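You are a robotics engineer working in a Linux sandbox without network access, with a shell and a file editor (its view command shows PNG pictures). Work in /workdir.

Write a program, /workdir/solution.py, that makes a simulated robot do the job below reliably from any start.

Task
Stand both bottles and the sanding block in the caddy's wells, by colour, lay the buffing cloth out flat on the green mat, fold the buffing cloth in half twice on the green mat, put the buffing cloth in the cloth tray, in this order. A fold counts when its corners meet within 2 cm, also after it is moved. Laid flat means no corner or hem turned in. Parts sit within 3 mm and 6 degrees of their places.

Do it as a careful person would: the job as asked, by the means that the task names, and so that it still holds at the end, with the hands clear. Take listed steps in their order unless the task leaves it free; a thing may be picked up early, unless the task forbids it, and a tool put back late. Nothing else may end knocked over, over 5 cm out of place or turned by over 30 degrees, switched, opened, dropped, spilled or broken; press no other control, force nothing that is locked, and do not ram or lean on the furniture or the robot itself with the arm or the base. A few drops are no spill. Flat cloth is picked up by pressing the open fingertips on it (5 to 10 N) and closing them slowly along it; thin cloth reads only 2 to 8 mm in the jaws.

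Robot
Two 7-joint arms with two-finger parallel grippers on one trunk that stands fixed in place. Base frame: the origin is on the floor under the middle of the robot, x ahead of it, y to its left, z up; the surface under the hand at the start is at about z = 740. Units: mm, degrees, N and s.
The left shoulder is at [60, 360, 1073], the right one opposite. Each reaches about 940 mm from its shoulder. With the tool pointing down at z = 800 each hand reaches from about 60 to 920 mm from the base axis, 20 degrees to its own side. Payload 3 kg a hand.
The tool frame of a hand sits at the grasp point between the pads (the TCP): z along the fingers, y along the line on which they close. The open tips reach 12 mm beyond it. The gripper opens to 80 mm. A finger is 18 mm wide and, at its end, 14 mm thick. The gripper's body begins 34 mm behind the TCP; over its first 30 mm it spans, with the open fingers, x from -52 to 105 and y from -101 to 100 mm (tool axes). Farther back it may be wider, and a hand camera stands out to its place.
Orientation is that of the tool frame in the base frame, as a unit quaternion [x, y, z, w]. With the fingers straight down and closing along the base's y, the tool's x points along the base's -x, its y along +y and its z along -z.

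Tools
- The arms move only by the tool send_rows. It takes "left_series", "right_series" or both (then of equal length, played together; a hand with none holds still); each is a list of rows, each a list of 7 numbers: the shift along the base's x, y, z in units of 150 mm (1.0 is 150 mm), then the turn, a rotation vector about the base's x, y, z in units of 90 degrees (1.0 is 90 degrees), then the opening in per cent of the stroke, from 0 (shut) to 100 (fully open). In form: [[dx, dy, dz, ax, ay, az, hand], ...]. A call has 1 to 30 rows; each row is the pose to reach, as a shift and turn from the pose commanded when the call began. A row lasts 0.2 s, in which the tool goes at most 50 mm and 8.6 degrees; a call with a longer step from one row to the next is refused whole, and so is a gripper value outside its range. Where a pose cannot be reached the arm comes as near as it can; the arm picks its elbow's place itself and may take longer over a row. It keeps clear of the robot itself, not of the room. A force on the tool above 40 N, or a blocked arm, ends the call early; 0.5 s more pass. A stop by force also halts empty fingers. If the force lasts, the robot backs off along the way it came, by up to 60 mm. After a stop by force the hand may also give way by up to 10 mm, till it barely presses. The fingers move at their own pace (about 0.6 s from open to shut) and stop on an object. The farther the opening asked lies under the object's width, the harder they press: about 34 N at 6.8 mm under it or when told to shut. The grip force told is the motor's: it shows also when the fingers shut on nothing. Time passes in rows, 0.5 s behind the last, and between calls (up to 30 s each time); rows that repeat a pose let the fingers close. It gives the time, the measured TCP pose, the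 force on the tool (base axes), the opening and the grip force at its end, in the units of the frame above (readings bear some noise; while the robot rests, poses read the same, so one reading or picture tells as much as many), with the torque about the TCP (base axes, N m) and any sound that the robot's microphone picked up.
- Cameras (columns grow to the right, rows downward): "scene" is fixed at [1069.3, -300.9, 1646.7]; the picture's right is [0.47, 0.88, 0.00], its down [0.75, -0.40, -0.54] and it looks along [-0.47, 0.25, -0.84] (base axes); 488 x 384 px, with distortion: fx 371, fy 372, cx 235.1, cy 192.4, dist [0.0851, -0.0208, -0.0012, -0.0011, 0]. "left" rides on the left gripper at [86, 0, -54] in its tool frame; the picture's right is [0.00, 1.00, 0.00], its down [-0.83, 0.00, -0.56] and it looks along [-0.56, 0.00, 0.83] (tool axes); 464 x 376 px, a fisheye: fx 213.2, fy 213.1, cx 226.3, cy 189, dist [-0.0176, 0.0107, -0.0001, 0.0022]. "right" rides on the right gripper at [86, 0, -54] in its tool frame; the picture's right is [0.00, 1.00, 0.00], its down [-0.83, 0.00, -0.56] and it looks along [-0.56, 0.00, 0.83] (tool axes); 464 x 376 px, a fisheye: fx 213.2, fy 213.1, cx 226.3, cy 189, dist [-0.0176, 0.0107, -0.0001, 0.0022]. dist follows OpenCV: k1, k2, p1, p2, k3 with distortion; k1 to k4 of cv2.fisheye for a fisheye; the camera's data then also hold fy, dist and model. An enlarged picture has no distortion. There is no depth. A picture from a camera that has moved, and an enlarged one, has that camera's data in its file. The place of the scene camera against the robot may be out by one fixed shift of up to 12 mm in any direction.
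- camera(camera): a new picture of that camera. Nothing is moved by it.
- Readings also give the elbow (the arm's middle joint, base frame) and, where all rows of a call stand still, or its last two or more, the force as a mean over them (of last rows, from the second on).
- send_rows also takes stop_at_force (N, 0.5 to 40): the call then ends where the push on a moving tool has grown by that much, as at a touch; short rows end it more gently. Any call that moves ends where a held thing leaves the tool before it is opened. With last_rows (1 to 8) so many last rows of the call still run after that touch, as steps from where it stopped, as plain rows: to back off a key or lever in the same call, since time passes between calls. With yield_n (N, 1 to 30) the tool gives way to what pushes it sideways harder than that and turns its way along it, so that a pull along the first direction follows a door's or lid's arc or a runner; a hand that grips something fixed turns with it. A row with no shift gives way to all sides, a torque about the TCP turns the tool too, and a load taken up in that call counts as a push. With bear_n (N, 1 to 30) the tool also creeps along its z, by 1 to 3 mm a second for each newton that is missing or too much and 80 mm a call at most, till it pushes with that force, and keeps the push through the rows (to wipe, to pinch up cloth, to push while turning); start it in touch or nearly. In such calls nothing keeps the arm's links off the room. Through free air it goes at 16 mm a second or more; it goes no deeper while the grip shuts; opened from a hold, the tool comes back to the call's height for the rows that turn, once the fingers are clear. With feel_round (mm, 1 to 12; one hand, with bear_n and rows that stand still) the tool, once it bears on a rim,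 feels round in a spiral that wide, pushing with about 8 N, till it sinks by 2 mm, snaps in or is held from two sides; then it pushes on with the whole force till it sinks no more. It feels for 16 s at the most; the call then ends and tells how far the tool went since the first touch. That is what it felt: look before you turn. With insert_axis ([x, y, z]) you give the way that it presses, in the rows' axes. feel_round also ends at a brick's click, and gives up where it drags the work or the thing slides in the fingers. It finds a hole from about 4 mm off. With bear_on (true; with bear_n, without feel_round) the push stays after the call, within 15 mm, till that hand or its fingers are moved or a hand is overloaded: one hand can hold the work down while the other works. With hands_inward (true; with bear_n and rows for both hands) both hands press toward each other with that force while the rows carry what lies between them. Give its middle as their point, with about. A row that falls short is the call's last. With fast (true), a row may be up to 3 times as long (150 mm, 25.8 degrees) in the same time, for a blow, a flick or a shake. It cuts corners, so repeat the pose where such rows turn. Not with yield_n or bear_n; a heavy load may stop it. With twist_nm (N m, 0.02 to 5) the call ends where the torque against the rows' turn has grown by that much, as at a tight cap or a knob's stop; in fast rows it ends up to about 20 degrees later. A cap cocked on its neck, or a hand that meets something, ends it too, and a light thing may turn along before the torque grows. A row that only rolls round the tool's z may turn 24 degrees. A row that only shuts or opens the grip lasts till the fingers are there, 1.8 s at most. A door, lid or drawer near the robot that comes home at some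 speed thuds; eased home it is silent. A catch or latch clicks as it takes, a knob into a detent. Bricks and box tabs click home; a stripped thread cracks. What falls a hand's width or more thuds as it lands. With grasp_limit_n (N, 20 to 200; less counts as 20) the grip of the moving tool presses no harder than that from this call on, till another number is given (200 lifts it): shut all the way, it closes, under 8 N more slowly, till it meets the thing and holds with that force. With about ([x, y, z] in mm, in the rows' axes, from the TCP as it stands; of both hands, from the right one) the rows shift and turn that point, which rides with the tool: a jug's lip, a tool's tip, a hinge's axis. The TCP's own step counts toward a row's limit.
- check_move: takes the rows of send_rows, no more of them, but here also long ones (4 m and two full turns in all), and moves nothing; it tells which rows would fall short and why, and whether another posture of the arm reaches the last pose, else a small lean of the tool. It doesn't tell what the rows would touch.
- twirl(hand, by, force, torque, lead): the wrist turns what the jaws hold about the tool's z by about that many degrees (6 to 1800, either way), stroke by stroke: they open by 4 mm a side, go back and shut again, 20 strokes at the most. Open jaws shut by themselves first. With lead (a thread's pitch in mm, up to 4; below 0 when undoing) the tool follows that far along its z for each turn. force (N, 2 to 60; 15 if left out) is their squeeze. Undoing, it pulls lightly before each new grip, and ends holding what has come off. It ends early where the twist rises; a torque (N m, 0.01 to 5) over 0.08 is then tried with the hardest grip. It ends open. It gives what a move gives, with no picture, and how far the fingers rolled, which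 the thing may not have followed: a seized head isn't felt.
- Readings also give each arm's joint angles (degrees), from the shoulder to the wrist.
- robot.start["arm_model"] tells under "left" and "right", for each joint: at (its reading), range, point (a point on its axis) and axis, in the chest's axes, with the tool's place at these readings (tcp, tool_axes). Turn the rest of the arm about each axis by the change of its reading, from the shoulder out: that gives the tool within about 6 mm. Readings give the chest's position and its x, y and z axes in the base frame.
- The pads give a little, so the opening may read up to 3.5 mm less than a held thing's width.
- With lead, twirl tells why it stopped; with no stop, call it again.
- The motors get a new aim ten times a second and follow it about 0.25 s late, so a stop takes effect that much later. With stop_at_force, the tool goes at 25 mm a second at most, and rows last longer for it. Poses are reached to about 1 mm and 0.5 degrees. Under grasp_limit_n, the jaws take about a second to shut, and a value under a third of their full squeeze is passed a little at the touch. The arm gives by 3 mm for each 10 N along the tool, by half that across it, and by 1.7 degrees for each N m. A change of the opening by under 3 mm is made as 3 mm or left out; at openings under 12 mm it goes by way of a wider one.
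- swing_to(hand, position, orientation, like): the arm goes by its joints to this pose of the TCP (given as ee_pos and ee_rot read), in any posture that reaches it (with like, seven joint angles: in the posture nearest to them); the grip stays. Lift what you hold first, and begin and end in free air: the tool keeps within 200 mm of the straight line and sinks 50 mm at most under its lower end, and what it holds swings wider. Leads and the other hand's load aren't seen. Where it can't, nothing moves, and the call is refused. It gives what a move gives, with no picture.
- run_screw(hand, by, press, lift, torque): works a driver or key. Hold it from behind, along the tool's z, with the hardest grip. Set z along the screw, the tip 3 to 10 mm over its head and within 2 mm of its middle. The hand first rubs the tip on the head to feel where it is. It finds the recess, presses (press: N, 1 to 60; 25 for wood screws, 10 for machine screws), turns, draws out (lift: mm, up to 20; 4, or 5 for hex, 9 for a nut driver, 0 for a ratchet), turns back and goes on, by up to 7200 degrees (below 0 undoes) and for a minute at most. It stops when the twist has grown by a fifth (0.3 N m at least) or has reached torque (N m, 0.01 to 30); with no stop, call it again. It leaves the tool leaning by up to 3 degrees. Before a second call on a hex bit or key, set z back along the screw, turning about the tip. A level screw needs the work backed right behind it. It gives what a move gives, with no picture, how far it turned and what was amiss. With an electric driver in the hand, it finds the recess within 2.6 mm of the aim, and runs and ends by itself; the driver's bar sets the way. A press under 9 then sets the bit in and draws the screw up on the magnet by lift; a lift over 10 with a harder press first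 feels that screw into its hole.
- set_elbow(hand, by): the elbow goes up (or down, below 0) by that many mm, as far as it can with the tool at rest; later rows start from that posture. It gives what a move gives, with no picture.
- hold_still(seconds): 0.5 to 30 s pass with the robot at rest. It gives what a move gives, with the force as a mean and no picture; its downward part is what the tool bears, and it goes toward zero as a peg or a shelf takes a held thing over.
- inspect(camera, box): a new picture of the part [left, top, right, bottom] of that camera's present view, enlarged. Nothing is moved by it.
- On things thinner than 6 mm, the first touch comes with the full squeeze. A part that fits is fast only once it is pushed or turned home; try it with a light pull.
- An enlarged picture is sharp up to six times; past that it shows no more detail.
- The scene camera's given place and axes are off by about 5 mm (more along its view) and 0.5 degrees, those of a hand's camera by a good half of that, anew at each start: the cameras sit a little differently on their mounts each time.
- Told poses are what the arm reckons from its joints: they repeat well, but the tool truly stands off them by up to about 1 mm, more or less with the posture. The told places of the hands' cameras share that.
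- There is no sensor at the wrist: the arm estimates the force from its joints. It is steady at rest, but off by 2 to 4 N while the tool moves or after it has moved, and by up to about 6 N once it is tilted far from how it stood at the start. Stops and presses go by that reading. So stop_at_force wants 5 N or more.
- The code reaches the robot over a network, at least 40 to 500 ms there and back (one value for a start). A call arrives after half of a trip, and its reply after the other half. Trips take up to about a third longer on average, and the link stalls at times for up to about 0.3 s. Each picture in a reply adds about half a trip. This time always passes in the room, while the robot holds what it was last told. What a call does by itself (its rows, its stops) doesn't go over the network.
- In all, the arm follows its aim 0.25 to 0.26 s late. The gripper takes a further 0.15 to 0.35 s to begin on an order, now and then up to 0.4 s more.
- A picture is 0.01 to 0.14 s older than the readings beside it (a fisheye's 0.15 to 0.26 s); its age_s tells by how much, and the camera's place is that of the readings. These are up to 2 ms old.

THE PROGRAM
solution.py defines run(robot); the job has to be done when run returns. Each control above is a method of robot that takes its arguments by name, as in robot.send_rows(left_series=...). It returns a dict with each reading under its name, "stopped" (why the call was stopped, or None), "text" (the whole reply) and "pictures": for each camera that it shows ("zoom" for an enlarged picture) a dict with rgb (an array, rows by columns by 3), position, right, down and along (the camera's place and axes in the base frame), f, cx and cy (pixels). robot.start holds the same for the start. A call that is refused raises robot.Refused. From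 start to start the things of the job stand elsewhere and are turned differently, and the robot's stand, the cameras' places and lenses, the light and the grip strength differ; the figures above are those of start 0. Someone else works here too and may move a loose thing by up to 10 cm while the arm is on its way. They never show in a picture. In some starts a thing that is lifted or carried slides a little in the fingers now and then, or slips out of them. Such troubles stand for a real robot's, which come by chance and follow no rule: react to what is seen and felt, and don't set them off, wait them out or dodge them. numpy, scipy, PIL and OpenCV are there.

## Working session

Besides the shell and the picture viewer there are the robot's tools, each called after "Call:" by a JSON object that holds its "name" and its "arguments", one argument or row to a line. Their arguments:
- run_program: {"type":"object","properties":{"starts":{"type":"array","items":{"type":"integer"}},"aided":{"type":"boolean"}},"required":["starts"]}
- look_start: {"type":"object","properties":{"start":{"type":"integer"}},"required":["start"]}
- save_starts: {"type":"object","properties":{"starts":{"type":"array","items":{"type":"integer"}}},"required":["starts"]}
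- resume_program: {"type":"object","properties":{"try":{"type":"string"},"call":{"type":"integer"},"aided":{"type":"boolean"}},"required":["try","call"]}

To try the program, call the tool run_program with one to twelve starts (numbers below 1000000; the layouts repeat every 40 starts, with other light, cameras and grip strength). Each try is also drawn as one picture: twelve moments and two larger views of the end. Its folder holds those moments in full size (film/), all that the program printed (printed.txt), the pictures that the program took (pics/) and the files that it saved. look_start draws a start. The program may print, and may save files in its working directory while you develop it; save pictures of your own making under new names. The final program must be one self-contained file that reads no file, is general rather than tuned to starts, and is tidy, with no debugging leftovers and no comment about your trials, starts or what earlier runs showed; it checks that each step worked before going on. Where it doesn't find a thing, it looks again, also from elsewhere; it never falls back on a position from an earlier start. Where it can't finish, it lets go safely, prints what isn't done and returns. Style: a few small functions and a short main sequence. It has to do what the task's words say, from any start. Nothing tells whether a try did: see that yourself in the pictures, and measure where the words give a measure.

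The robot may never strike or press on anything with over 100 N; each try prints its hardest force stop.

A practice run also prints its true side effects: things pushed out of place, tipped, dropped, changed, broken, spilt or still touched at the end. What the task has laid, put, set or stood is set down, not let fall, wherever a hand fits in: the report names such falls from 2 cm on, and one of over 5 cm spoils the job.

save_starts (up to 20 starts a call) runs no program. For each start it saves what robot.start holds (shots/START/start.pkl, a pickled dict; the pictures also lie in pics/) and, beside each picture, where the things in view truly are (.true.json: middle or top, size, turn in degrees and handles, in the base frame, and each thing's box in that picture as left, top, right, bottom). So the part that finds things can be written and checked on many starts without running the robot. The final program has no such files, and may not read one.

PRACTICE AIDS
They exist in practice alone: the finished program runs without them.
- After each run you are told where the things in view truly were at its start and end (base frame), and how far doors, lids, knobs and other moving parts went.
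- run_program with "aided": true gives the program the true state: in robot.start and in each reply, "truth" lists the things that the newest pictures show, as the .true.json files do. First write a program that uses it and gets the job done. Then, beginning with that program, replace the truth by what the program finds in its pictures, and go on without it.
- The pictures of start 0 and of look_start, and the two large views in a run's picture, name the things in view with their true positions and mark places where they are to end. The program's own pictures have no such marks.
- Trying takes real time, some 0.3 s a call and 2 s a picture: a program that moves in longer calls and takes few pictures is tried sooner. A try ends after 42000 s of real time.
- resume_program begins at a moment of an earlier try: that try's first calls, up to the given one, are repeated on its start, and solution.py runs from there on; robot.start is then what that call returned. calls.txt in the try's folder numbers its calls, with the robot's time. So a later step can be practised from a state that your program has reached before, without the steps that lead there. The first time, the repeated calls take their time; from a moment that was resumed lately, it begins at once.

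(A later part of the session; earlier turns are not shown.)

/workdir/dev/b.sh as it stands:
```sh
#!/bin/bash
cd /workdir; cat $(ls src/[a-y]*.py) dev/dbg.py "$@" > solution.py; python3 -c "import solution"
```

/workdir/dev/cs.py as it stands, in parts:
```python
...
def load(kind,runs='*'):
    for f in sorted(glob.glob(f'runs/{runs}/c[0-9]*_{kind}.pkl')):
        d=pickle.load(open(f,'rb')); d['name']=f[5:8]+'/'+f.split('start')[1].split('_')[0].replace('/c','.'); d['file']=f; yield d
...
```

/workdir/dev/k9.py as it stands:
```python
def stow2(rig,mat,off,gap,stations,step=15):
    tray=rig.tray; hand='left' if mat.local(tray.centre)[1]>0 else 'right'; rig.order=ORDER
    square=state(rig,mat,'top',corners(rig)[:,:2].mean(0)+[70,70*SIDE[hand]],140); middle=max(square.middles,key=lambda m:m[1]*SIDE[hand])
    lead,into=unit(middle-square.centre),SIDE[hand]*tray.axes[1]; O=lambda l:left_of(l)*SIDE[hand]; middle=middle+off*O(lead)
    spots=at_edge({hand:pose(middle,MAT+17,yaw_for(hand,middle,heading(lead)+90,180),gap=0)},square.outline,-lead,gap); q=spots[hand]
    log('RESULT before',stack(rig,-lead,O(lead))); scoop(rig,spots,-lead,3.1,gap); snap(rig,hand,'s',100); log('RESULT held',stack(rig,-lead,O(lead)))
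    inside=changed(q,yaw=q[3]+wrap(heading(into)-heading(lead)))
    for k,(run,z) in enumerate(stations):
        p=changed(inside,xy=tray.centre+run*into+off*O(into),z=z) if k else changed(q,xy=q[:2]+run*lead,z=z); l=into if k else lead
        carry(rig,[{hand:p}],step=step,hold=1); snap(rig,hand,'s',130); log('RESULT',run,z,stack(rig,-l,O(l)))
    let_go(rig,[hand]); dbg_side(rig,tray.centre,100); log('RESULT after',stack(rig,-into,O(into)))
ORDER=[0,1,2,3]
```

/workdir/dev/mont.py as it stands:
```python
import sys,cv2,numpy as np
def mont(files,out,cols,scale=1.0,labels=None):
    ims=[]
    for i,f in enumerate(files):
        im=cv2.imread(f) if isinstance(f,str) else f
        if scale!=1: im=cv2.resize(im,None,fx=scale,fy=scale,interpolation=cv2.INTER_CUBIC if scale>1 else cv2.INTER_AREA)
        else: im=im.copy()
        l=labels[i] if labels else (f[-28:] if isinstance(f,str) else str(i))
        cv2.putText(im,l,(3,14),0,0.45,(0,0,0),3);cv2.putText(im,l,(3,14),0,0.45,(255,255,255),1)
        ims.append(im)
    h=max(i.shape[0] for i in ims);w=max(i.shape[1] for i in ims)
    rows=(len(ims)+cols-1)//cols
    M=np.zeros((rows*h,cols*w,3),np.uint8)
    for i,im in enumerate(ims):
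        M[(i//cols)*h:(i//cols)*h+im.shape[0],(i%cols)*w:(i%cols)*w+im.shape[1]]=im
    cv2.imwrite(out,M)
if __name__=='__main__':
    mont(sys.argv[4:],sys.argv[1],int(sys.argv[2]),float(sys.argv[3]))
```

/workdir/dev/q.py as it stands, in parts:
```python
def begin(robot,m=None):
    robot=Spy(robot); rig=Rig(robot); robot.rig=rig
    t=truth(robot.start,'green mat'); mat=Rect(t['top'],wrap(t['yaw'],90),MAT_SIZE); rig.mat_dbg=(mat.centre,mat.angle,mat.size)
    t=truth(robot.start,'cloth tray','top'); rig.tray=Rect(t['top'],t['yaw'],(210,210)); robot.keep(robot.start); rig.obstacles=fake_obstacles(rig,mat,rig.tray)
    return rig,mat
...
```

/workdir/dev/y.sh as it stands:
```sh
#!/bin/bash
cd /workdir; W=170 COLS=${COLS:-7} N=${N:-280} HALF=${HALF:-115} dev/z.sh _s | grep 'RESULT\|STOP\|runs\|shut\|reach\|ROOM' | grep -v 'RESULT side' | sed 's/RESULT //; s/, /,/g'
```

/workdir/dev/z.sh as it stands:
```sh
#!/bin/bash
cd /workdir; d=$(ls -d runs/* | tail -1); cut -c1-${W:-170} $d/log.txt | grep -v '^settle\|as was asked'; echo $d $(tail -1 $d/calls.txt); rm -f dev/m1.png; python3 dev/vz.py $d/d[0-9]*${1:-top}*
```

Call:
{"name": "resume_program", "arguments": {
  "try": "109_start0",
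  "call": 165,
  "aided": true
}}

```text
start 0: the program ran to its end; ended at 409 s after 27 calls; force stops 0; side effects: none; picture: runs/113_start0/film.png
truly, at the start (base frame, mm): polish bottle middle [852.0, -316.0, 790.0], turned -155.0 degrees; sealant bottle middle [525.0, -319.0, 786.0], turned 58.0 degrees; sanding block middle [676.0, -437.0, 763.0], turned -91.0 degrees; buffing cloth middle [568.0, 45.0, 763.0], its own corners [[608.0, -19.0, 743.0], [663.0, 52.0, 767.0], [519.0, 28.0, 743.0], [504.0, -41.0, 753.0]], 22% lying open; green mat top [609.0, -15.0, 742.0], turned 90.0 degrees; cloth tray top [691.0, 353.0, 744.0], turned 73.0 degrees; polishing caddy middle [680.0, -285.0, 754.0], turned -180.0 degrees; red plug middle [583.0, -530.0, 746.0], turned 90.0 degrees; right lamp cluster middle [485.0, -601.0, 804.0], turned 90.0 degrees; red plug middle [583.0, -580.0, 746.0], turned 90.0 degrees; red test lead middle [702.0, -555.0, 742.0]; cloth tray middle [691.0, 353.0, 752.0], turned 73.0 degrees; blue plug middle [583.0, -630.0, 746.0], turned 90.0 degrees; blue plug middle [583.0, -680.0, 746.0], turned 90.0 degrees
truly, at the end (base frame, mm): polish bottle middle [852.0, -316.0, 790.0], turned -155.0 degrees; sealant bottle middle [525.0, -319.0, 786.0], turned 58.0 degrees; sanding block middle [676.0, -437.0, 763.0], turned -91.0 degrees; buffing cloth middle [677.0, 352.0, 750.0], its own corners [[580.0, 308.0, 745.0], [587.0, 307.0, 747.0], [592.0, 301.0, 757.0], [602.0, 356.0, 754.0]], 26% lying open; green mat top [609.0, -15.0, 742.0], turned 90.0 degrees; cloth tray top [691.0, 353.0, 744.0], turned 73.0 degrees; cloth tray middle [691.0, 353.0, 752.0], turned 73.0 degrees; right lamp cluster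 middle [485.0, -601.0, 804.0], turned 90.0 degrees
```

```bash
cd /workdir; COLS=7 N=270 dev/y.sh; python3 dev/mont.py dev/m1.png 1 1 dev/m2.png dev/m1.png
```

```text
before -3,-5,2 11,-17,8 -7,-7,9 => (20,21)
  shut [3.8] call 13
held -3,-6,2 8,-16,10 -24,-7,10 => (33,33)
10 815 0,-6,1 6,-14,10 -36,-5,11 => (42,42)
-110 815 1,-7,2 7,-14,11 -39,-10,9 => (46,46)
10 815 -0,-7,2 4,-14,13 -43,-9,9 => (48,48)
35 795 -1,-6,2 2,-13,13 -46,-9,9 => (48,48)
52 764 -1,-7,2 2,-13,14 -54,-8,10 => (56,56)
after -1,-7,2 3,-14,12 -52,-7,9 => (56,56)
runs/113_start0 192 409.2 s inspect
```

View /workdir/dev/m1.png

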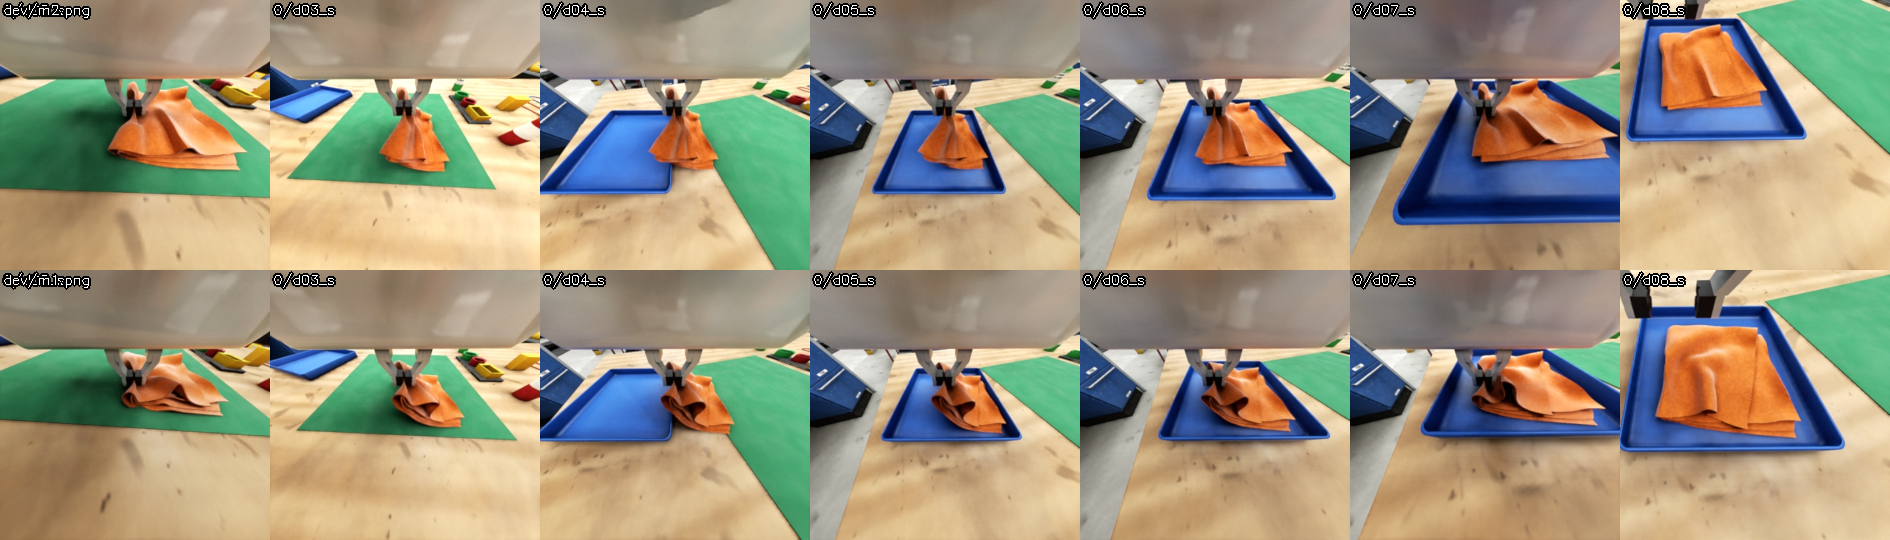

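```bash
cd /workdir; cat > dev/k7.py <<'E'
def run(robot):
    rig,mat=begin(robot); stow2(rig,mat,-32,44,((0,830),(-110,830),(0,830),(32,800),(52,764)))
E
dev/b.sh dev/q.py dev/k9.py dev/k7.py
```

```text
(no output)
```

Call:
{"name": "resume_program", "arguments": {
  "try": "109_start0",
  "call": 165,
  "aided": true
}}

```text
start 0: the program ran to its end; ended at 409 s after 27 calls; force stops 0; side effects: none; picture: runs/114_start0/film.png
truly, at the start (base frame, mm): polish bottle middle [852.0, -316.0, 790.0], turned -155.0 degrees; sealant bottle middle [525.0, -319.0, 786.0], turned 58.0 degrees; sanding block middle [676.0, -437.0, 763.0], turned -91.0 degrees; buffing cloth middle [568.0, 45.0, 763.0], its own corners [[608.0, -19.0, 743.0], [663.0, 52.0, 767.0], [519.0, 28.0, 743.0], [504.0, -41.0, 753.0]], 22% lying open; green mat top [609.0, -15.0, 742.0], turned 90.0 degrees; cloth tray top [691.0, 353.0, 744.0], turned 73.0 degrees; polishing caddy middle [680.0, -285.0, 754.0], turned -180.0 degrees; red plug middle [583.0, -530.0, 746.0], turned 90.0 degrees; right lamp cluster middle [485.0, -601.0, 804.0], turned 90.0 degrees; red plug middle [583.0, -580.0, 746.0], turned 90.0 degrees; red test lead middle [702.0, -555.0, 742.0]; cloth tray middle [691.0, 353.0, 752.0], turned 73.0 degrees; blue plug middle [583.0, -630.0, 746.0], turned 90.0 degrees; blue plug middle [583.0, -680.0, 746.0], turned 90.0 degrees
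truly, at the end (base frame, mm): polish bottle middle [852.0, -316.0, 790.0], turned -155.0 degrees; sealant bottle middle [525.0, -319.0, 786.0], turned 58.0 degrees; sanding block middle [676.0, -437.0, 763.0], turned -91.0 degrees; buffing cloth middle [693.0, 344.0, 749.0], its own corners [[605.0, 285.0, 745.0], [611.0, 287.0, 747.0], [621.0, 275.0, 757.0], [617.0, 303.0, 755.0]], 26% lying open; green mat top [609.0, -15.0, 742.0], turned 90.0 degrees; cloth tray top [691.0, 353.0, 744.0], turned 73.0 degrees; cloth tray middle [691.0, 353.0, 752.0], turned 73.0 degrees; right lamp cluster middle [485.0, -601.0, 804.0], turned 90.0 degrees
```

```bash
cd /workdir; COLS=7 N=270 dev/y.sh; cp dev/m1.png dev/m2.png; python3 -c "
import pickle; print(pickle.load(open('runs/111_start17/c13_square.pkl','rb'))['order'])" | sed 's/np.int64//g; s/^/ORDER=/' >> dev/k7.py; dev/b.sh dev/q.py dev/k9.py dev/k7.py
```

```text
before -3,-5,2 11,-17,8 -7,-7,9 => (20,21)
  STOP call 12 stopped in row 11 (left hand): the held thing left the tool; the commanded pose is now the measured one
  shut [3.0] call 13
held -2,-5,2 12,-17,9 -12,-13,9 => (25,25)
0 830 -2,-6,2 10,-20,10 -16,-16,8 => (26,27)
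-110 830 -2,-6,2 10,-19,10 -16,-15,8 => (26,26)
0 830 -2,-6,2 7,-19,16 -20,-13,9 => (27,28)
32 800 -3,-5,2 6,-19,14 -21,-11,10 => (28,28)
52 764 -4,-5,2 5,-18,13 -23,-12,10 => (29,29)
after -4,-5,2 5,-18,12 -21,-6,10 => (28,28)
runs/114_start0 192 408.8 s inspect
```

Call:
{"name": "resume_program", "arguments": {
  "try": "111_start17",
  "call": 182,
  "aided": true
}}

```text
start 17: the program ran to its end; ended at 471 s after 28 calls; force stops 1, the hardest at 56 N; side effects: none; picture: runs/115_start17/film.png
truly, at the start (base frame, mm): polish bottle middle [415.0, 230.0, 790.0], turned 165.0 degrees; sealant bottle middle [756.0, 223.0, 786.0], turned -2.0 degrees; sanding block middle [703.0, 303.0, 763.0], turned -20.0 degrees; buffing cloth middle [708.0, -158.0, 763.0], its own corners [[641.0, -127.0, 743.0], [624.0, -213.0, 756.0], [750.0, -129.0, 743.0], [723.0, -56.0, 744.0]], 23% lying open; green mat top [688.0, -132.0, 742.0], turned -95.0 degrees; cloth tray top [635.0, -473.0, 744.0], turned -107.0 degrees; cloth tray middle [635.0, -473.0, 752.0], turned -107.0 degrees; polishing caddy middle [640.0, 143.0, 754.0], turned -5.0 degrees; red test lead middle [641.0, 414.0, 742.0]; red plug middle [757.0, 379.0, 746.0], turned -95.0 degrees; red plug middle [761.0, 429.0, 746.0], turned -95.0 degrees; blue test lead middle [648.0, 513.0, 742.0]; right lamp cluster middle [860.0, 441.0, 804.0], turned -95.0 degrees
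truly, at the end (base frame, mm): polish bottle middle [415.0, 230.0, 790.0], turned 165.0 degrees; sealant bottle middle [756.0, 223.0, 786.0], turned -2.0 degrees; sanding block middle [703.0, 303.0, 763.0], turned -20.0 degrees; buffing cloth middle [648.0, -472.0, 751.0], its own corners [[618.0, -377.0, 746.0], [621.0, -377.0, 752.0], [623.0, -384.0, 759.0], [625.0, -380.0, 745.0]], 25% lying open; green mat top [688.0, -132.0, 742.0], turned -95.0 degrees; cloth tray top [635.0, -473.0, 744.0], turned -107.0 degrees; cloth tray middle [635.0, -473.0, 752.0], turned -107.0 degrees
```

```bash
cd /workdir; COLS=7 N=270 dev/y.sh; python3 dev/mont.py dev/m1.png 1 1 dev/m2.png dev/m1.png
```

```text
before 3,9,0 7,12,4 3,2,9 => (13,14)
  STOP call 13 stopped in row 11 (right hand): the held thing left the tool; the commanded pose is now the measured one
  shut [4.2] call 14
held 3,9,0 4,9,5 -1,-1,9 => (11,15)
0 830 4,8,1 6,6,4 1,-3,9 => (11,13)
-110 830 3,7,1 6,6,4 1,-3,9 => (10,13)
0 830 1,9,0 2,6,18 -3,1,21 => (9,23)
32 800 3,8,0 6,6,9 -0,1,15 => (9,17)
52 764 1,8,0 1,4,10 -6,-1,16 => (11,19)
after 1,8,1 2,5,7 -4,1,14 => (9,16)
runs/115_start17 210 470.4 s inspect
```

View /workdir/dev/m1.png

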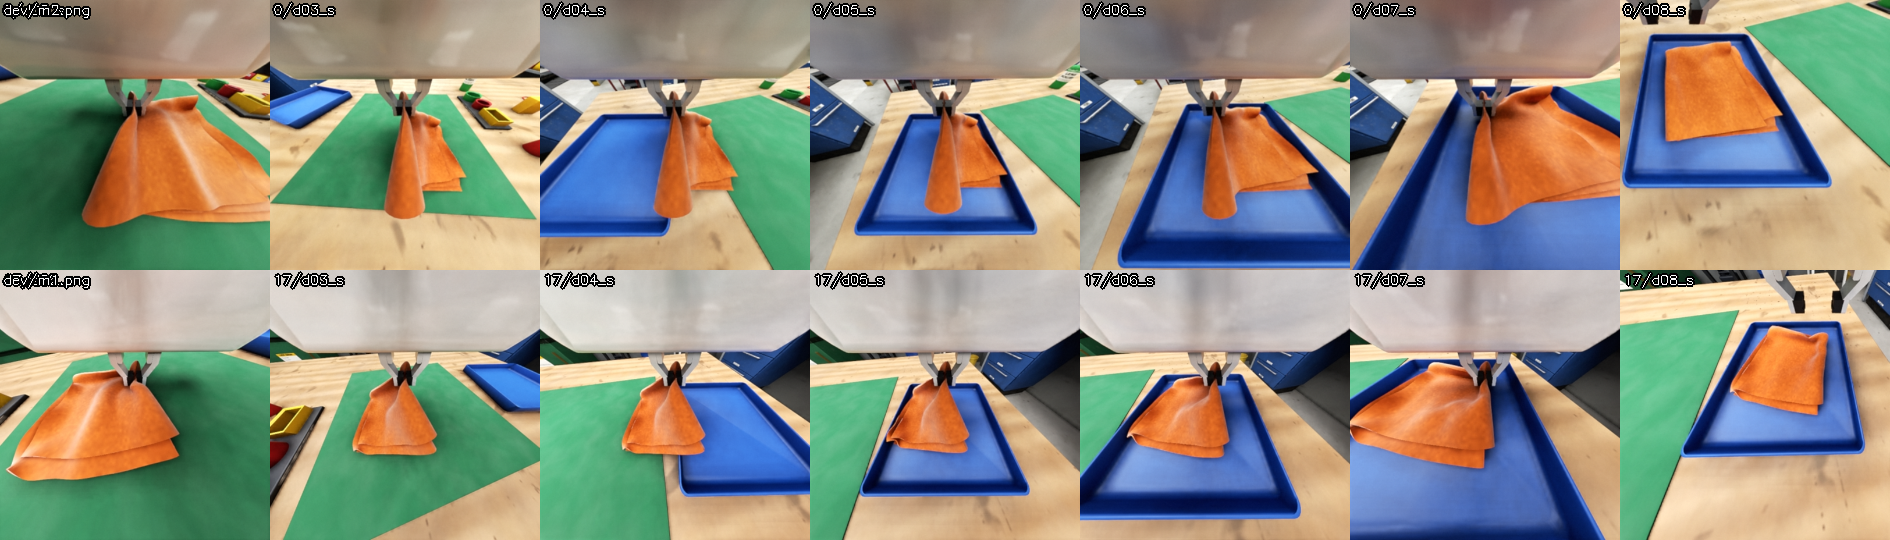

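```bash
cd /workdir && wc -l src/*.py dev/q.py dev/dbg.py && cat src/a_core.py src/b_see.py
```

```text
  288 src/a_core.py
  186 src/b_see.py
  212 src/c1_partsee.py
  204 src/c2_parts.py
  162 src/d_clothsee.py
  189 src/e_hold.py
  220 src/f_spread.py
  136 src/g_fold.py
   51 dev/q.py
   71 dev/dbg.py
 1719 total
import itertools
from functools import partial

import cv2
import numpy as np
from scipy import ndimage, optimize
from scipy.spatial.transform import Rotation as Rot

HANDS = ('left', 'right')
SIDE = {'left': 1, 'right': -1}
OTHER = {'left': 'right', 'right': 'left'}
SHOULDER = {h: np.array([60.0, 360.0 * SIDE[h], 1073.0]) for h in HANDS}
UPPER_ARM, FOREARM = 327.0, 393.0
ARM_SPAN = 703.0        # shoulder to wrist, a little short of the stretched arm
TIP = 12.0              # fingertips beyond the TCP
BENCH = 740.0
MAT, MAT_SIZE = 742.0, (380.0, 400.0)
CLOTH = 296.0           # side of the square cloth
HALF = CLOTH / 2
TRAY_SIZE, TRAY_FLOOR, TRAY_RIM = 210.0, 744.0, 765.0
CLEAR = 1190.0          # TCP height above everything on the bench
LENS = np.array([86.0, 0.0, -54.0])     # hand camera in the tool frame
BODY = np.array([[(-23, -102, -105), (23, 102, -34)],       # boxes round the gripper, its camera and the wrist
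                 [(-53, -24, -105), (105, 24, -49)], [(-62, -62, -280), (62, 62, -105)]])


class Failed(Exception):
    """A step could not be done."""


# ---------------------------------------------------------------- geometry

def first(entry):
    return entry[0]


def norm(v):
    return float(np.linalg.norm(v))


def unit(v):
    return np.asarray(v, float) / (norm(v) + 1e-9)


def wrap(angle, period=360):
    return (angle + period / 2) % period - period / 2


def heading(v):
    return float(np.degrees(np.arctan2(v[1], v[0])))


def way(angle):
    return np.array([np.cos(np.radians(angle)), np.sin(np.radians(angle))])


def left_of(v):
    return np.array([-v[1], v[0]])


class Rect:
    """A rectangle on the bench; its axis u points away from the robot, v to the left."""

    def __init__(self, centre, angle, size):
        quarter = round(angle / 90)
        self.centre, self.angle = np.asarray(centre[:2], float), angle - 90 * quarter
        self.size = np.array(size[::-1] if quarter % 2 else size, float)
        self.axes = np.array([way(self.angle), way(self.angle + 90)])

    def at(self, u, v):
        return self.centre + np.array([u, v]) @ self.axes

    def local(self, xy):
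        return (np.asarray(xy) - self.centre) @ self.axes.T

    def inset(self, xy):
        """How far inside the border points lie."""
        return (self.size / 2 - np.abs(self.local(xy))).min(-1)


def pose(xy, z, yaw=0.0, lean=(0, 0), gap=80.0):
    """A hand's pose: place, turn about the vertical, the way the fingers lean (degrees), opening."""
    return np.array([xy[0], xy[1], z, yaw, lean[0], lean[1], gap], float)


def changed(q, xy=None, z=None, yaw=None, lean=None, gap=None):
    q = q.copy()
    for where, value in ((slice(0, 2), xy), (2, z), (3, yaw), (slice(4, 6), lean), (6, gap)):
        if value is not None:
            q[where] = value
    return q


def tool_rot(q):
    return (Rot.from_rotvec([q[5], -q[4], 0], degrees=True) * Rot.from_euler('z', q[3], degrees=True)
            * Rot.from_quat([0, 1, 0, 0]))


def finger_way(q):
    tilt = np.radians(np.hypot(q[4], q[5]))
    return np.array([*unit(q[4:6]) * np.sin(tilt), -np.cos(tilt)])


def outward(hand, xy):
    return unit(np.asarray(xy[:2]) - SHOULDER[hand][:2])


def nearer_hand(xy):
    return 'left' if xy[1] > 0 else 'right'


def stretch(hand, q):
    """Distance from the shoulder to the wrist that a pose needs."""
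    axis = finger_way(q)
    v = q[:3] - 207 * axis - SHOULDER[hand]
    along = v @ axis
    return float(np.hypot(along, norm(v - along * axis) - 88))


def wrist_bend(hand, q):
    """Angle between the forearm and the fingers; near zero the wrist would have to spin round."""
    lean = q[4:6] @ outward(hand, q)
    wrist = [norm(q[:2] - SHOULDER[hand][:2]), q[2] - SHOULDER[hand][2]] + 207 * way(90 + lean) - 88 * way(lean)
    cosine = (norm(wrist) ** 2 + FOREARM ** 2 - UPPER_ARM ** 2) / (2 * norm(wrist) * FOREARM)
    return 78 + heading(wrist) - np.degrees(np.arccos(min(cosine, 1))) - lean


def body_height(q):
    """How high the lowest point of the hand, fingers apart, is over the bench."""
    return q[2] - BENCH + (BODY * tool_rot(q).as_matrix()[2]).min(1).sum(1).min()


def leaned_out(hand, q, span=ARM_SPAN):
    """The pose with the fingers leaning outward as far as the arm's length calls for, and lifted if it has to be."""
    best = q
    for extra in range(1, 60):
        if stretch(hand, best) <= span:
            break
        trial = changed(q, lean=q[4:6] + extra * outward(hand, q))
        if stretch(hand, trial) > stretch(hand, best):
            break
        best = trial
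    return q if best is q else changed(best, z=q[2] + max(0, 8 - body_height(best)))


def easy_yaw(hand, xy):
    """The yaw at which the last joint is in the middle of its range."""
    return heading(outward(hand, xy)) - 45 * SIDE[hand]


def yaw_for(hand, xy, yaw, period=360):
    return easy_yaw(hand, xy) + wrap(yaw - easy_yaw(hand, xy), period)


def clearance(q, points):
    """How near the hand comes to any of the points and, fingers apart, to the bench."""
    local = (points - q[:3]) @ tool_rot(q).as_matrix()
    local[:, 1] = np.abs(local[:, 1])
    pad = q[6] / 2
    boxes = np.array([[(-9, pad, -12), (9, pad + 15, TIP)], [(-12, pad, -34), (12, pad + 28, -12)], *BODY])
    outside = np.maximum(boxes[:, None, 0] - local, local - boxes[:, None, 1])
    return float(min(body_height(q), (np.linalg.norm(np.maximum(outside, 0), axis=2) + np.minimum(outside.max(2), 0)).min()))


def awkwardness(hand, q, obstacles):
    """A cost that is small for a roomy pose in easy reach, and over 100 for one that cannot be taken."""
    room, far = clearance(q, obstacles), stretch(hand, q)
    twist = abs(q[3] - easy_yaw(hand, q))
    return (max(0, 20 - room) + 30 * max(0, 6 - room) + 0.2 * max(0, far - ARM_SPAN + 25) + 20 * max(0, far - ARM_SPAN)
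            + 0.02 * twist + 4 * max(0, twist - 140) + 2 * max(0, 18 - wrist_bend(hand, q)))


# ---------------------------------------------------------------- the arms

def row(position, rotation, q):
    """The row that takes a hand from a position and rotation to a pose."""
    return [*((q[:3] - position) / 150).tolist(), *((tool_rot(q) * rotation.inv()).as_rotvec(degrees=True) / 90).tolist(),
            float(np.clip(q[6] / 0.8, 0, 100))]


class Rig:
    """Moves the hands through absolute poses and keeps the newest readings."""

    def __init__(self, robot):
        self.robot = robot
        self.read = robot.start
        self.mount = {h: np.zeros(6) for h in HANDS}
        self.obstacles = np.zeros((1, 3))
        self.aim = {h: self.measured(h, min(self.opening(h), 80.0)) for h in HANDS}

    def pos(self, hand):
        return np.array(self.read[hand + '_ee_pos'], float)

    def rot(self, hand):
        return Rot.from_quat(self.read[hand + '_ee_rot'])

    def opening(self, hand):
        return float(self.read[hand + '_opening'])

    def measured(self, hand, gap):
        p, axis = self.pos(hand), self.rot(hand).apply([0, 0, 1])
        q = pose(p, p[2], 0, unit(axis[:2]) * np.degrees(np.arccos(np.clip(-axis[2], -1, 1))), gap)
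        roll = (tool_rot(q).inv() * self.rot(hand)).as_rotvec(degrees=True)[2]
        return changed(q, yaw=yaw_for(hand, p, -roll))

    def trace(self, ways, step, span):
        """Poses, one a row, along straight lines through each hand's waypoints."""
        now = {h: self.measured(h, self.aim[h][6]) for h in ways}
        rows = {h: [] for h in ways}
        for i in range(max(len(w) for w in ways.values())):
            goal = {h: w[min(i, len(w) - 1)] for h, w in ways.items()}
            part = np.linspace(0, 1, 41)
            fine = {h: np.array([leaned_out(h, now[h] + (goal[h] - now[h]) * t, span) if t else now[h] for t in part])
                    for h in ways}
            cost = np.full(40, 1e-4)
            for path in fine.values():
                d = np.diff(path, axis=0)
                turn = np.hypot(d[:, 3], np.hypot(d[:, 4], d[:, 5])) + 0.3 * np.hypot(d[:, 4], d[:, 5])
                cost = np.maximum(cost, np.maximum(np.linalg.norm(d[:, :3], axis=1) / step, turn / 7.8))
            run = np.r_[0, np.cumsum(cost)]
            marks = np.linspace(0, run[-1], int(np.ceil(run[-1])) + 1)[1:]
            for h, path in fine.items():
                rows[h] += list(np.array([np.interp(marks, run, column) for column in path.T]).T)
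                now[h] = path[-1]
        return rows

    def move(self, ways, step=45.0, hold=0, exact=False, **options):
        """ways: {hand: [pose, ...]}. Unless exact, far hands lean outward. Returns why it was stopped, or None."""
        rows = {h: r + [r[-1]] * hold for h, r in self.trace(ways, step, np.inf if exact else ARM_SPAN).items()}
        for h in ways:
            least = min(1, clearance(self.measured(h, self.aim[h][6]), self.obstacles) - 1)
            if min(clearance(q, self.obstacles) for q in rows[h]) < least:
                log('  NO ROOM', h, min(rows[h], key=lambda q: clearance(q, self.obstacles)).round().tolist())
                return 'no room'
        base = {h: (self.pos(h), self.rot(h)) for h in ways}
        self.aim.update({h: w[-1].copy() for h, w in ways.items()})
        for begin in range(0, len(next(iter(rows.values()))), 30):
            series = {}
            for h in ways:
                part, (p, r) = rows[h][begin:begin + 30], base[h]
                series[h + '_series'] = [row(p, r, q) for q in part]
                base[h] = (part[-1][:3], tool_rot(part[-1]))
            self.read = self.robot.send_rows(**series, **options)
            if self.read['stopped'] or any(norm(self.pos(h) - base[h][0]) > 9 for h in ways):
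                return self.read['stopped'] or 'out of reach'
        return None

    def rise(self, hand, z):
        return self.move({hand: [changed(self.measured(hand, self.aim[hand][6]), z=z)]}, step=25, exact=True)

    def settle(self, hand, elbow=0):
        """In free air, swings an arm that is wound up or short of its aim into a plain posture,
        with the elbow this far inward."""
        joints, q = self.read[hand + '_joint angles'], leaned_out(hand, self.aim[hand])
        if abs(joints[2] + elbow) > 18 or abs(joints[4]) > 80 or norm(self.pos(hand) - q[:3]) > 9:
            out = heading(outward(hand, q))
            plain = [elbow - SIDE[hand] * out, joints[1], -elbow, joints[3], 0, 70, float(SIDE[hand] * (q[3] - out))]
            t = self.read['t']  # DBG
            try:
                self.read = self.robot.swing_to(hand=hand, position=q[:3].tolist(),
                                                orientation=tool_rot(q).as_quat().tolist(), like=plain)
            except self.robot.Refused:
                self.aim[hand] = self.measured(hand, q[6])
            log('settle', hand, joints, '->', self.read[hand + '_joint angles'], round(self.read['t'] - t, 1), self.read['stopped'])

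    def grip(self, hands, gaps, **options):
        """Takes the fingers through these openings, a row each, with the hands at rest."""
        rows = [[0, 0, 0, 0, 0, 0, float(g / 0.8)] for g in gaps]
        self.read = self.robot.send_rows(**{h + '_series': rows for h in hands}, **options)
        for h in hands:
            self.aim[h][6] = gaps[-1]
        return self.read['stopped']


def parked(hand):
    return pose((440, 420 * SIDE[hand]), CLEAR)


def park(rig, hands=HANDS):
    rig.move({h: [changed(rig.aim[h], z=max(rig.aim[h][2], 950)), parked(h)] for h in hands})
    for hand in hands:
        rig.settle(hand)


def make_way(rig, hand):
    """Parks the other hand, unless it is parked."""
    if norm(rig.aim[OTHER[hand]][:3] - parked(OTHER[hand])[:3]) > 1:
        park(rig, [OTHER[hand]])


# ---------------------------------------------------------------- cameras

def project(cam, points):
    d = np.atleast_2d(np.asarray(points, float)) - cam['position']
    x, y, z = d @ cam['right'], d @ cam['down'], d @ cam['along']
    k = cam.get('dist')
    if k is not None and cam.get('model') == 'fisheye':
        r = np.hypot(x, y) + 1e-9
        t = np.arctan2(r, z)
        scale = t * np.polyval([k[3], k[2], k[1], k[0], 1], t * t) / r
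        a, b = x * scale, y * scale
    else:
        a, b = x / np.maximum(z, 1), y / np.maximum(z, 1)
        if k is not None:
            r2 = np.minimum(a * a + b * b, 2.0)
            scale = np.polyval([k[4], k[1], k[0], 1], r2)
            a, b = (a * scale + 2 * k[2] * a * b + k[3] * (r2 + 2 * a * a),
                    b * scale + k[2] * (r2 + 2 * b * b) + 2 * k[3] * a * b)
    return np.stack([cam['f'] * a + cam['cx'], cam.get('fy', cam['f']) * b + cam['cy']], 1)


def turned(cam, turn, position):
    return dict(cam, position=position, **{a: turn.apply(np.array(cam[a])) for a in ('right', 'down', 'along')})


def remounted(cam, mount):
    """A hand's camera shifted (mm) and turned (degrees) in the tool's axes."""
    shift, turn = cam['tool'].apply(np.reshape(mount, (2, 3)))
    return turned(cam, Rot.from_rotvec(turn, degrees=True), cam['position'] + shift)


def picture(rig, hand, points=None):
    """A picture of a hand's camera; with points, an enlarged one of the part that holds them."""
    if points is None:
        cam = rig.robot.camera(camera=hand)['pictures'][hand]
    else:
        start = rig.robot.start
        whole = turned(start['pictures'][hand], rig.rot(hand) * Rot.from_quat(start[hand + '_ee_rot']).inv(),
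                       rig.pos(hand) + rig.rot(hand).apply(LENS))
        size, uv = np.array(whole['rgb'].shape[1::-1]), project(whole, points)
        low, high = np.clip(uv.min(0), 0, size - 24), np.clip(uv.max(0) + 1, 24, size)
        box = [int(v) for v in (*low, *np.maximum(high, low + 24))]
        cam = rig.robot.inspect(camera=hand, box=box)['pictures']['zoom']
    return remounted(dict(cam, tool=rig.rot(hand)), rig.mount[hand])


def view_pose(target, distance, yaw, lean=(0, 0), slant=18):
    """A pose from which the hand's camera sees the target at this slant against the fingers."""
    q = pose((0, 0), 0, yaw, lean)
    sight = np.array([-np.sin(np.radians(slant)), 0, np.cos(np.radians(slant))])
    q[:3] = np.asarray(target) - tool_rot(q).apply(LENS + distance * sight)
    return q


def hsv(rgb):
    """Hue in degrees, saturation and value from 0 to 1."""
    return cv2.split(cv2.cvtColor(rgb.astype(np.float32) / 255, cv2.COLOR_RGB2HSV))


class Plan:
    """A picture laid onto a level plane: a square map round a point."""

    def __init__(self, cam, centre, half, z, grain=1.0):
        self.cam, self.grain, self.origin = cam, grain, np.asarray(centre[:2], float) - half
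        steps = np.arange(0, 2 * half, grain)
        self.x, self.y = np.meshgrid(self.origin[0] + steps, self.origin[1] + steps)
        self.points = np.stack([self.x.ravel(), self.y.ravel(), np.full(self.x.size, z)], 1)
        uv = project(cam, self.points).astype(np.float32).reshape(*self.x.shape, 2)
        height, width = cam['rgb'].shape[:2]
        self.seen = (uv[..., 0] >= 0) & (uv[..., 0] <= width - 1) & (uv[..., 1] >= 0) & (uv[..., 1] <= height - 1)
        self.rgb = cv2.remap(cam['rgb'], uv, None, cv2.INTER_LINEAR)

    def place(self, pixels):
        return self.origin + np.asarray(pixels, float).reshape(-1, 2) * self.grain

    def sample(self, image, xy):
        return ndimage.map_coordinates(image, ((np.atleast_2d(xy) - self.origin) / self.grain).T[::-1],
                                       order=1, mode='nearest')


# ---------------------------------------------------------------- finding rigid things

def box_body(length, width, low, high):
    return np.array([[a * length / 2, b * width / 2, z] for a in (-1, 1) for b in (-1, 1) for z in (low, high)])


def round_body(diameter, low, high):
    return np.array([[*way(a) * diameter / 2, z] for a in range(0, 360, 10) for z in (low, high)])


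def put(body, place):
    """A body's points at a place: x, y, z and the turn about the vertical."""
    c, s = way(place[3])
    return body @ np.array([[c, s, 0], [-s, c, 0], [0, 0, 1]]) + place[:3]


def colour_mask(rgb, colour):
    hue, sat, val = hsv(cv2.GaussianBlur(rgb, (0, 0), 0.6))
    if colour == 'dark':
        return (val < 0.16) | ((val < 0.68) & (sat < np.maximum(0.2, 0.75 - 1.2 * val)))
    if colour == 'yellow':      # pale in the light, a deep brown in the shade
        return (hue > np.minimum(16 + 28 * val, 33)) & (hue < 70) & (sat > np.clip(1.5 - hue / 50, 0.35, 0.72)) & (val > 0.1)
    middle, spread, least = {'green': (135, 45, 0.25), 'blue': (215, 25, 0.3), 'red': (354, 17, 0.45)}[colour]
    return (np.abs(wrap(hue - middle)) < spread) & (sat > least) & (val > 0.08)


def find_edges(cam, mask, body, place, reach, count=64):
    """Follows a convex body's silhouette and finds the border of its colour within reach (mm) of it.
    Returns the body's points, and for each the line in the picture that it should fall on, scaled to mm."""
    uv = project(cam, put(body, place))
    hull = cv2.convexHull(uv.astype(np.float32), returnPoints=False)[:, 0]
    hull = np.r_[hull, hull[0]]
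    sides = np.diff(uv[hull], axis=0)
    run = np.r_[0, np.cumsum(np.linalg.norm(sides, axis=1))]
    marks = (np.arange(count) + 0.5) * run[-1] / count
    own = np.stack([np.interp(marks, run, c) for c in body[hull].T], 1)
    normal = sides[np.searchsorted(run, marks) - 1][:, ::-1] * [1, -1]
    normal /= np.linalg.norm(normal, axis=1, keepdims=True)
    scale = norm(put(body, place).mean(0) - cam['position']) / cam['f']
    steps = np.arange(-reach / scale - 2, reach / scale + 2, 0.5)
    between = steps[:-1] + 0.25
    start = project(cam, put(own, place))
    lines = (start[:, None] + steps[:, None] * normal[:, None]).astype(np.float32)
    inside = cv2.remap(mask.astype(np.float32), lines, None, cv2.INTER_LINEAR, borderMode=cv2.BORDER_REPLICATE) > 0.5
    border = inside[:, :-1] & ~inside[:, 1:] & (np.abs(between) <= reach / scale)
    nearest = between[np.where(border, np.abs(between), np.inf).argmin(1)]
    shades = cv2.remap(cam['rgb'].astype(np.float32), lines, None, cv2.INTER_LINEAR)
    weight = ((np.diff(shades, axis=1) ** 2).sum(2) + 1e-6) * (np.abs(between - nearest[:, None]) <= 1.5)
    offset = (normal * start).sum(1) + weight @ between / weight.sum(1)
    found = border.any(1)
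    return own[found], scale * normal[found], scale * offset[found]


def fit(views, place, reaches=(12, 6, 3), with_mount=False):
    """Fits bodies that share one place to pictures, if asked together with the camera's mount.
    views: (camera, mask, body). Returns the place, the share of the silhouettes found there, and the mount."""
    views = [(cam, ndimage.binary_fill_holes(mask), body) for cam, mask, body in views]
    trust = np.array([1e-3, 1e-3, 1e-2, 0.5, 0.5, 0.5, 5, 5, 5])[:9 if with_mount else 3]

    def unpack(x):
        cams = [remounted(cam, x[3:]) if with_mount else cam for cam, _, _ in views]
        return np.asarray(place, float) + [x[0], x[1], 0, x[2]], cams

    def misfit(x):
        at, cams = unpack(x)
        return np.concatenate([(project(cam, put(own, at)) * normal).sum(1) - offset
                               for cam, (own, normal, offset) in zip(cams, edges)])

    x = np.zeros(len(trust))
    for reach in reaches:
        at, cams = unpack(x)
        edges = [find_edges(cam, mask, body, at, reach) for cam, (_, mask, body) in zip(cams, views)]
        x = optimize.least_squares(lambda x: np.r_[trust * x, np.arctan(misfit(x) * 2 / reach) * reach / 2],
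                                   x, max_nfev=20).x
    at, cams = unpack(x)
    tolerance = max(1.5, 1.3 * norm(at[:3] - cams[0]['position']) / cams[0]['f'])
    return at, (np.abs(misfit(x)) < tolerance).sum() / (64 * len(views)), x[3:]


def find_sheet(cams, colour, size, z):
    """A rectangular patch of one colour and about this size, from the camera that is nearest to it."""
    found = []
    for cam in cams:
        plan = Plan(cam, (680, 0), 800, z, 2.5)
        mask = ndimage.binary_opening(colour_mask(plan.rgb, colour), iterations=3)
        for contour in cv2.findContours(mask.astype(np.uint8), cv2.RETR_EXTERNAL, cv2.CHAIN_APPROX_SIMPLE)[0]:
            points = plan.place(contour).astype(np.float32)
            centre, sides, angle = cv2.minAreaRect(points)
            if max(abs(s / size - 1) for s in sides) < 0.14 and cv2.contourArea(points) > 0.6 * size ** 2:
                found.append((norm(centre - cam['position'][:2]), Rect(centre, angle, sides)))
    return min(found, key=lambda f: f[0])[1] if found else None


def survey(rig):
    """Finds the mat and the tray from high above."""
    mat = tray = None
    for x, y in ((520, 330), (610, 240), (450, 390)):
        rig.move({h: [changed(rig.aim[h], z=CLEAR), pose((x, SIDE[h] * y), CLEAR)] for h in HANDS}, hold=1)
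        cams = [picture(rig, h) for h in HANDS]
        mat = mat or find_sheet(cams, 'green', 380, MAT)
        tray = tray or find_sheet(cams, 'blue', TRAY_SIZE, TRAY_RIM - 6)
        if mat and tray:
            return mat, tray
    raise Failed('the tray was not found' if mat else 'the mat was not found')
```

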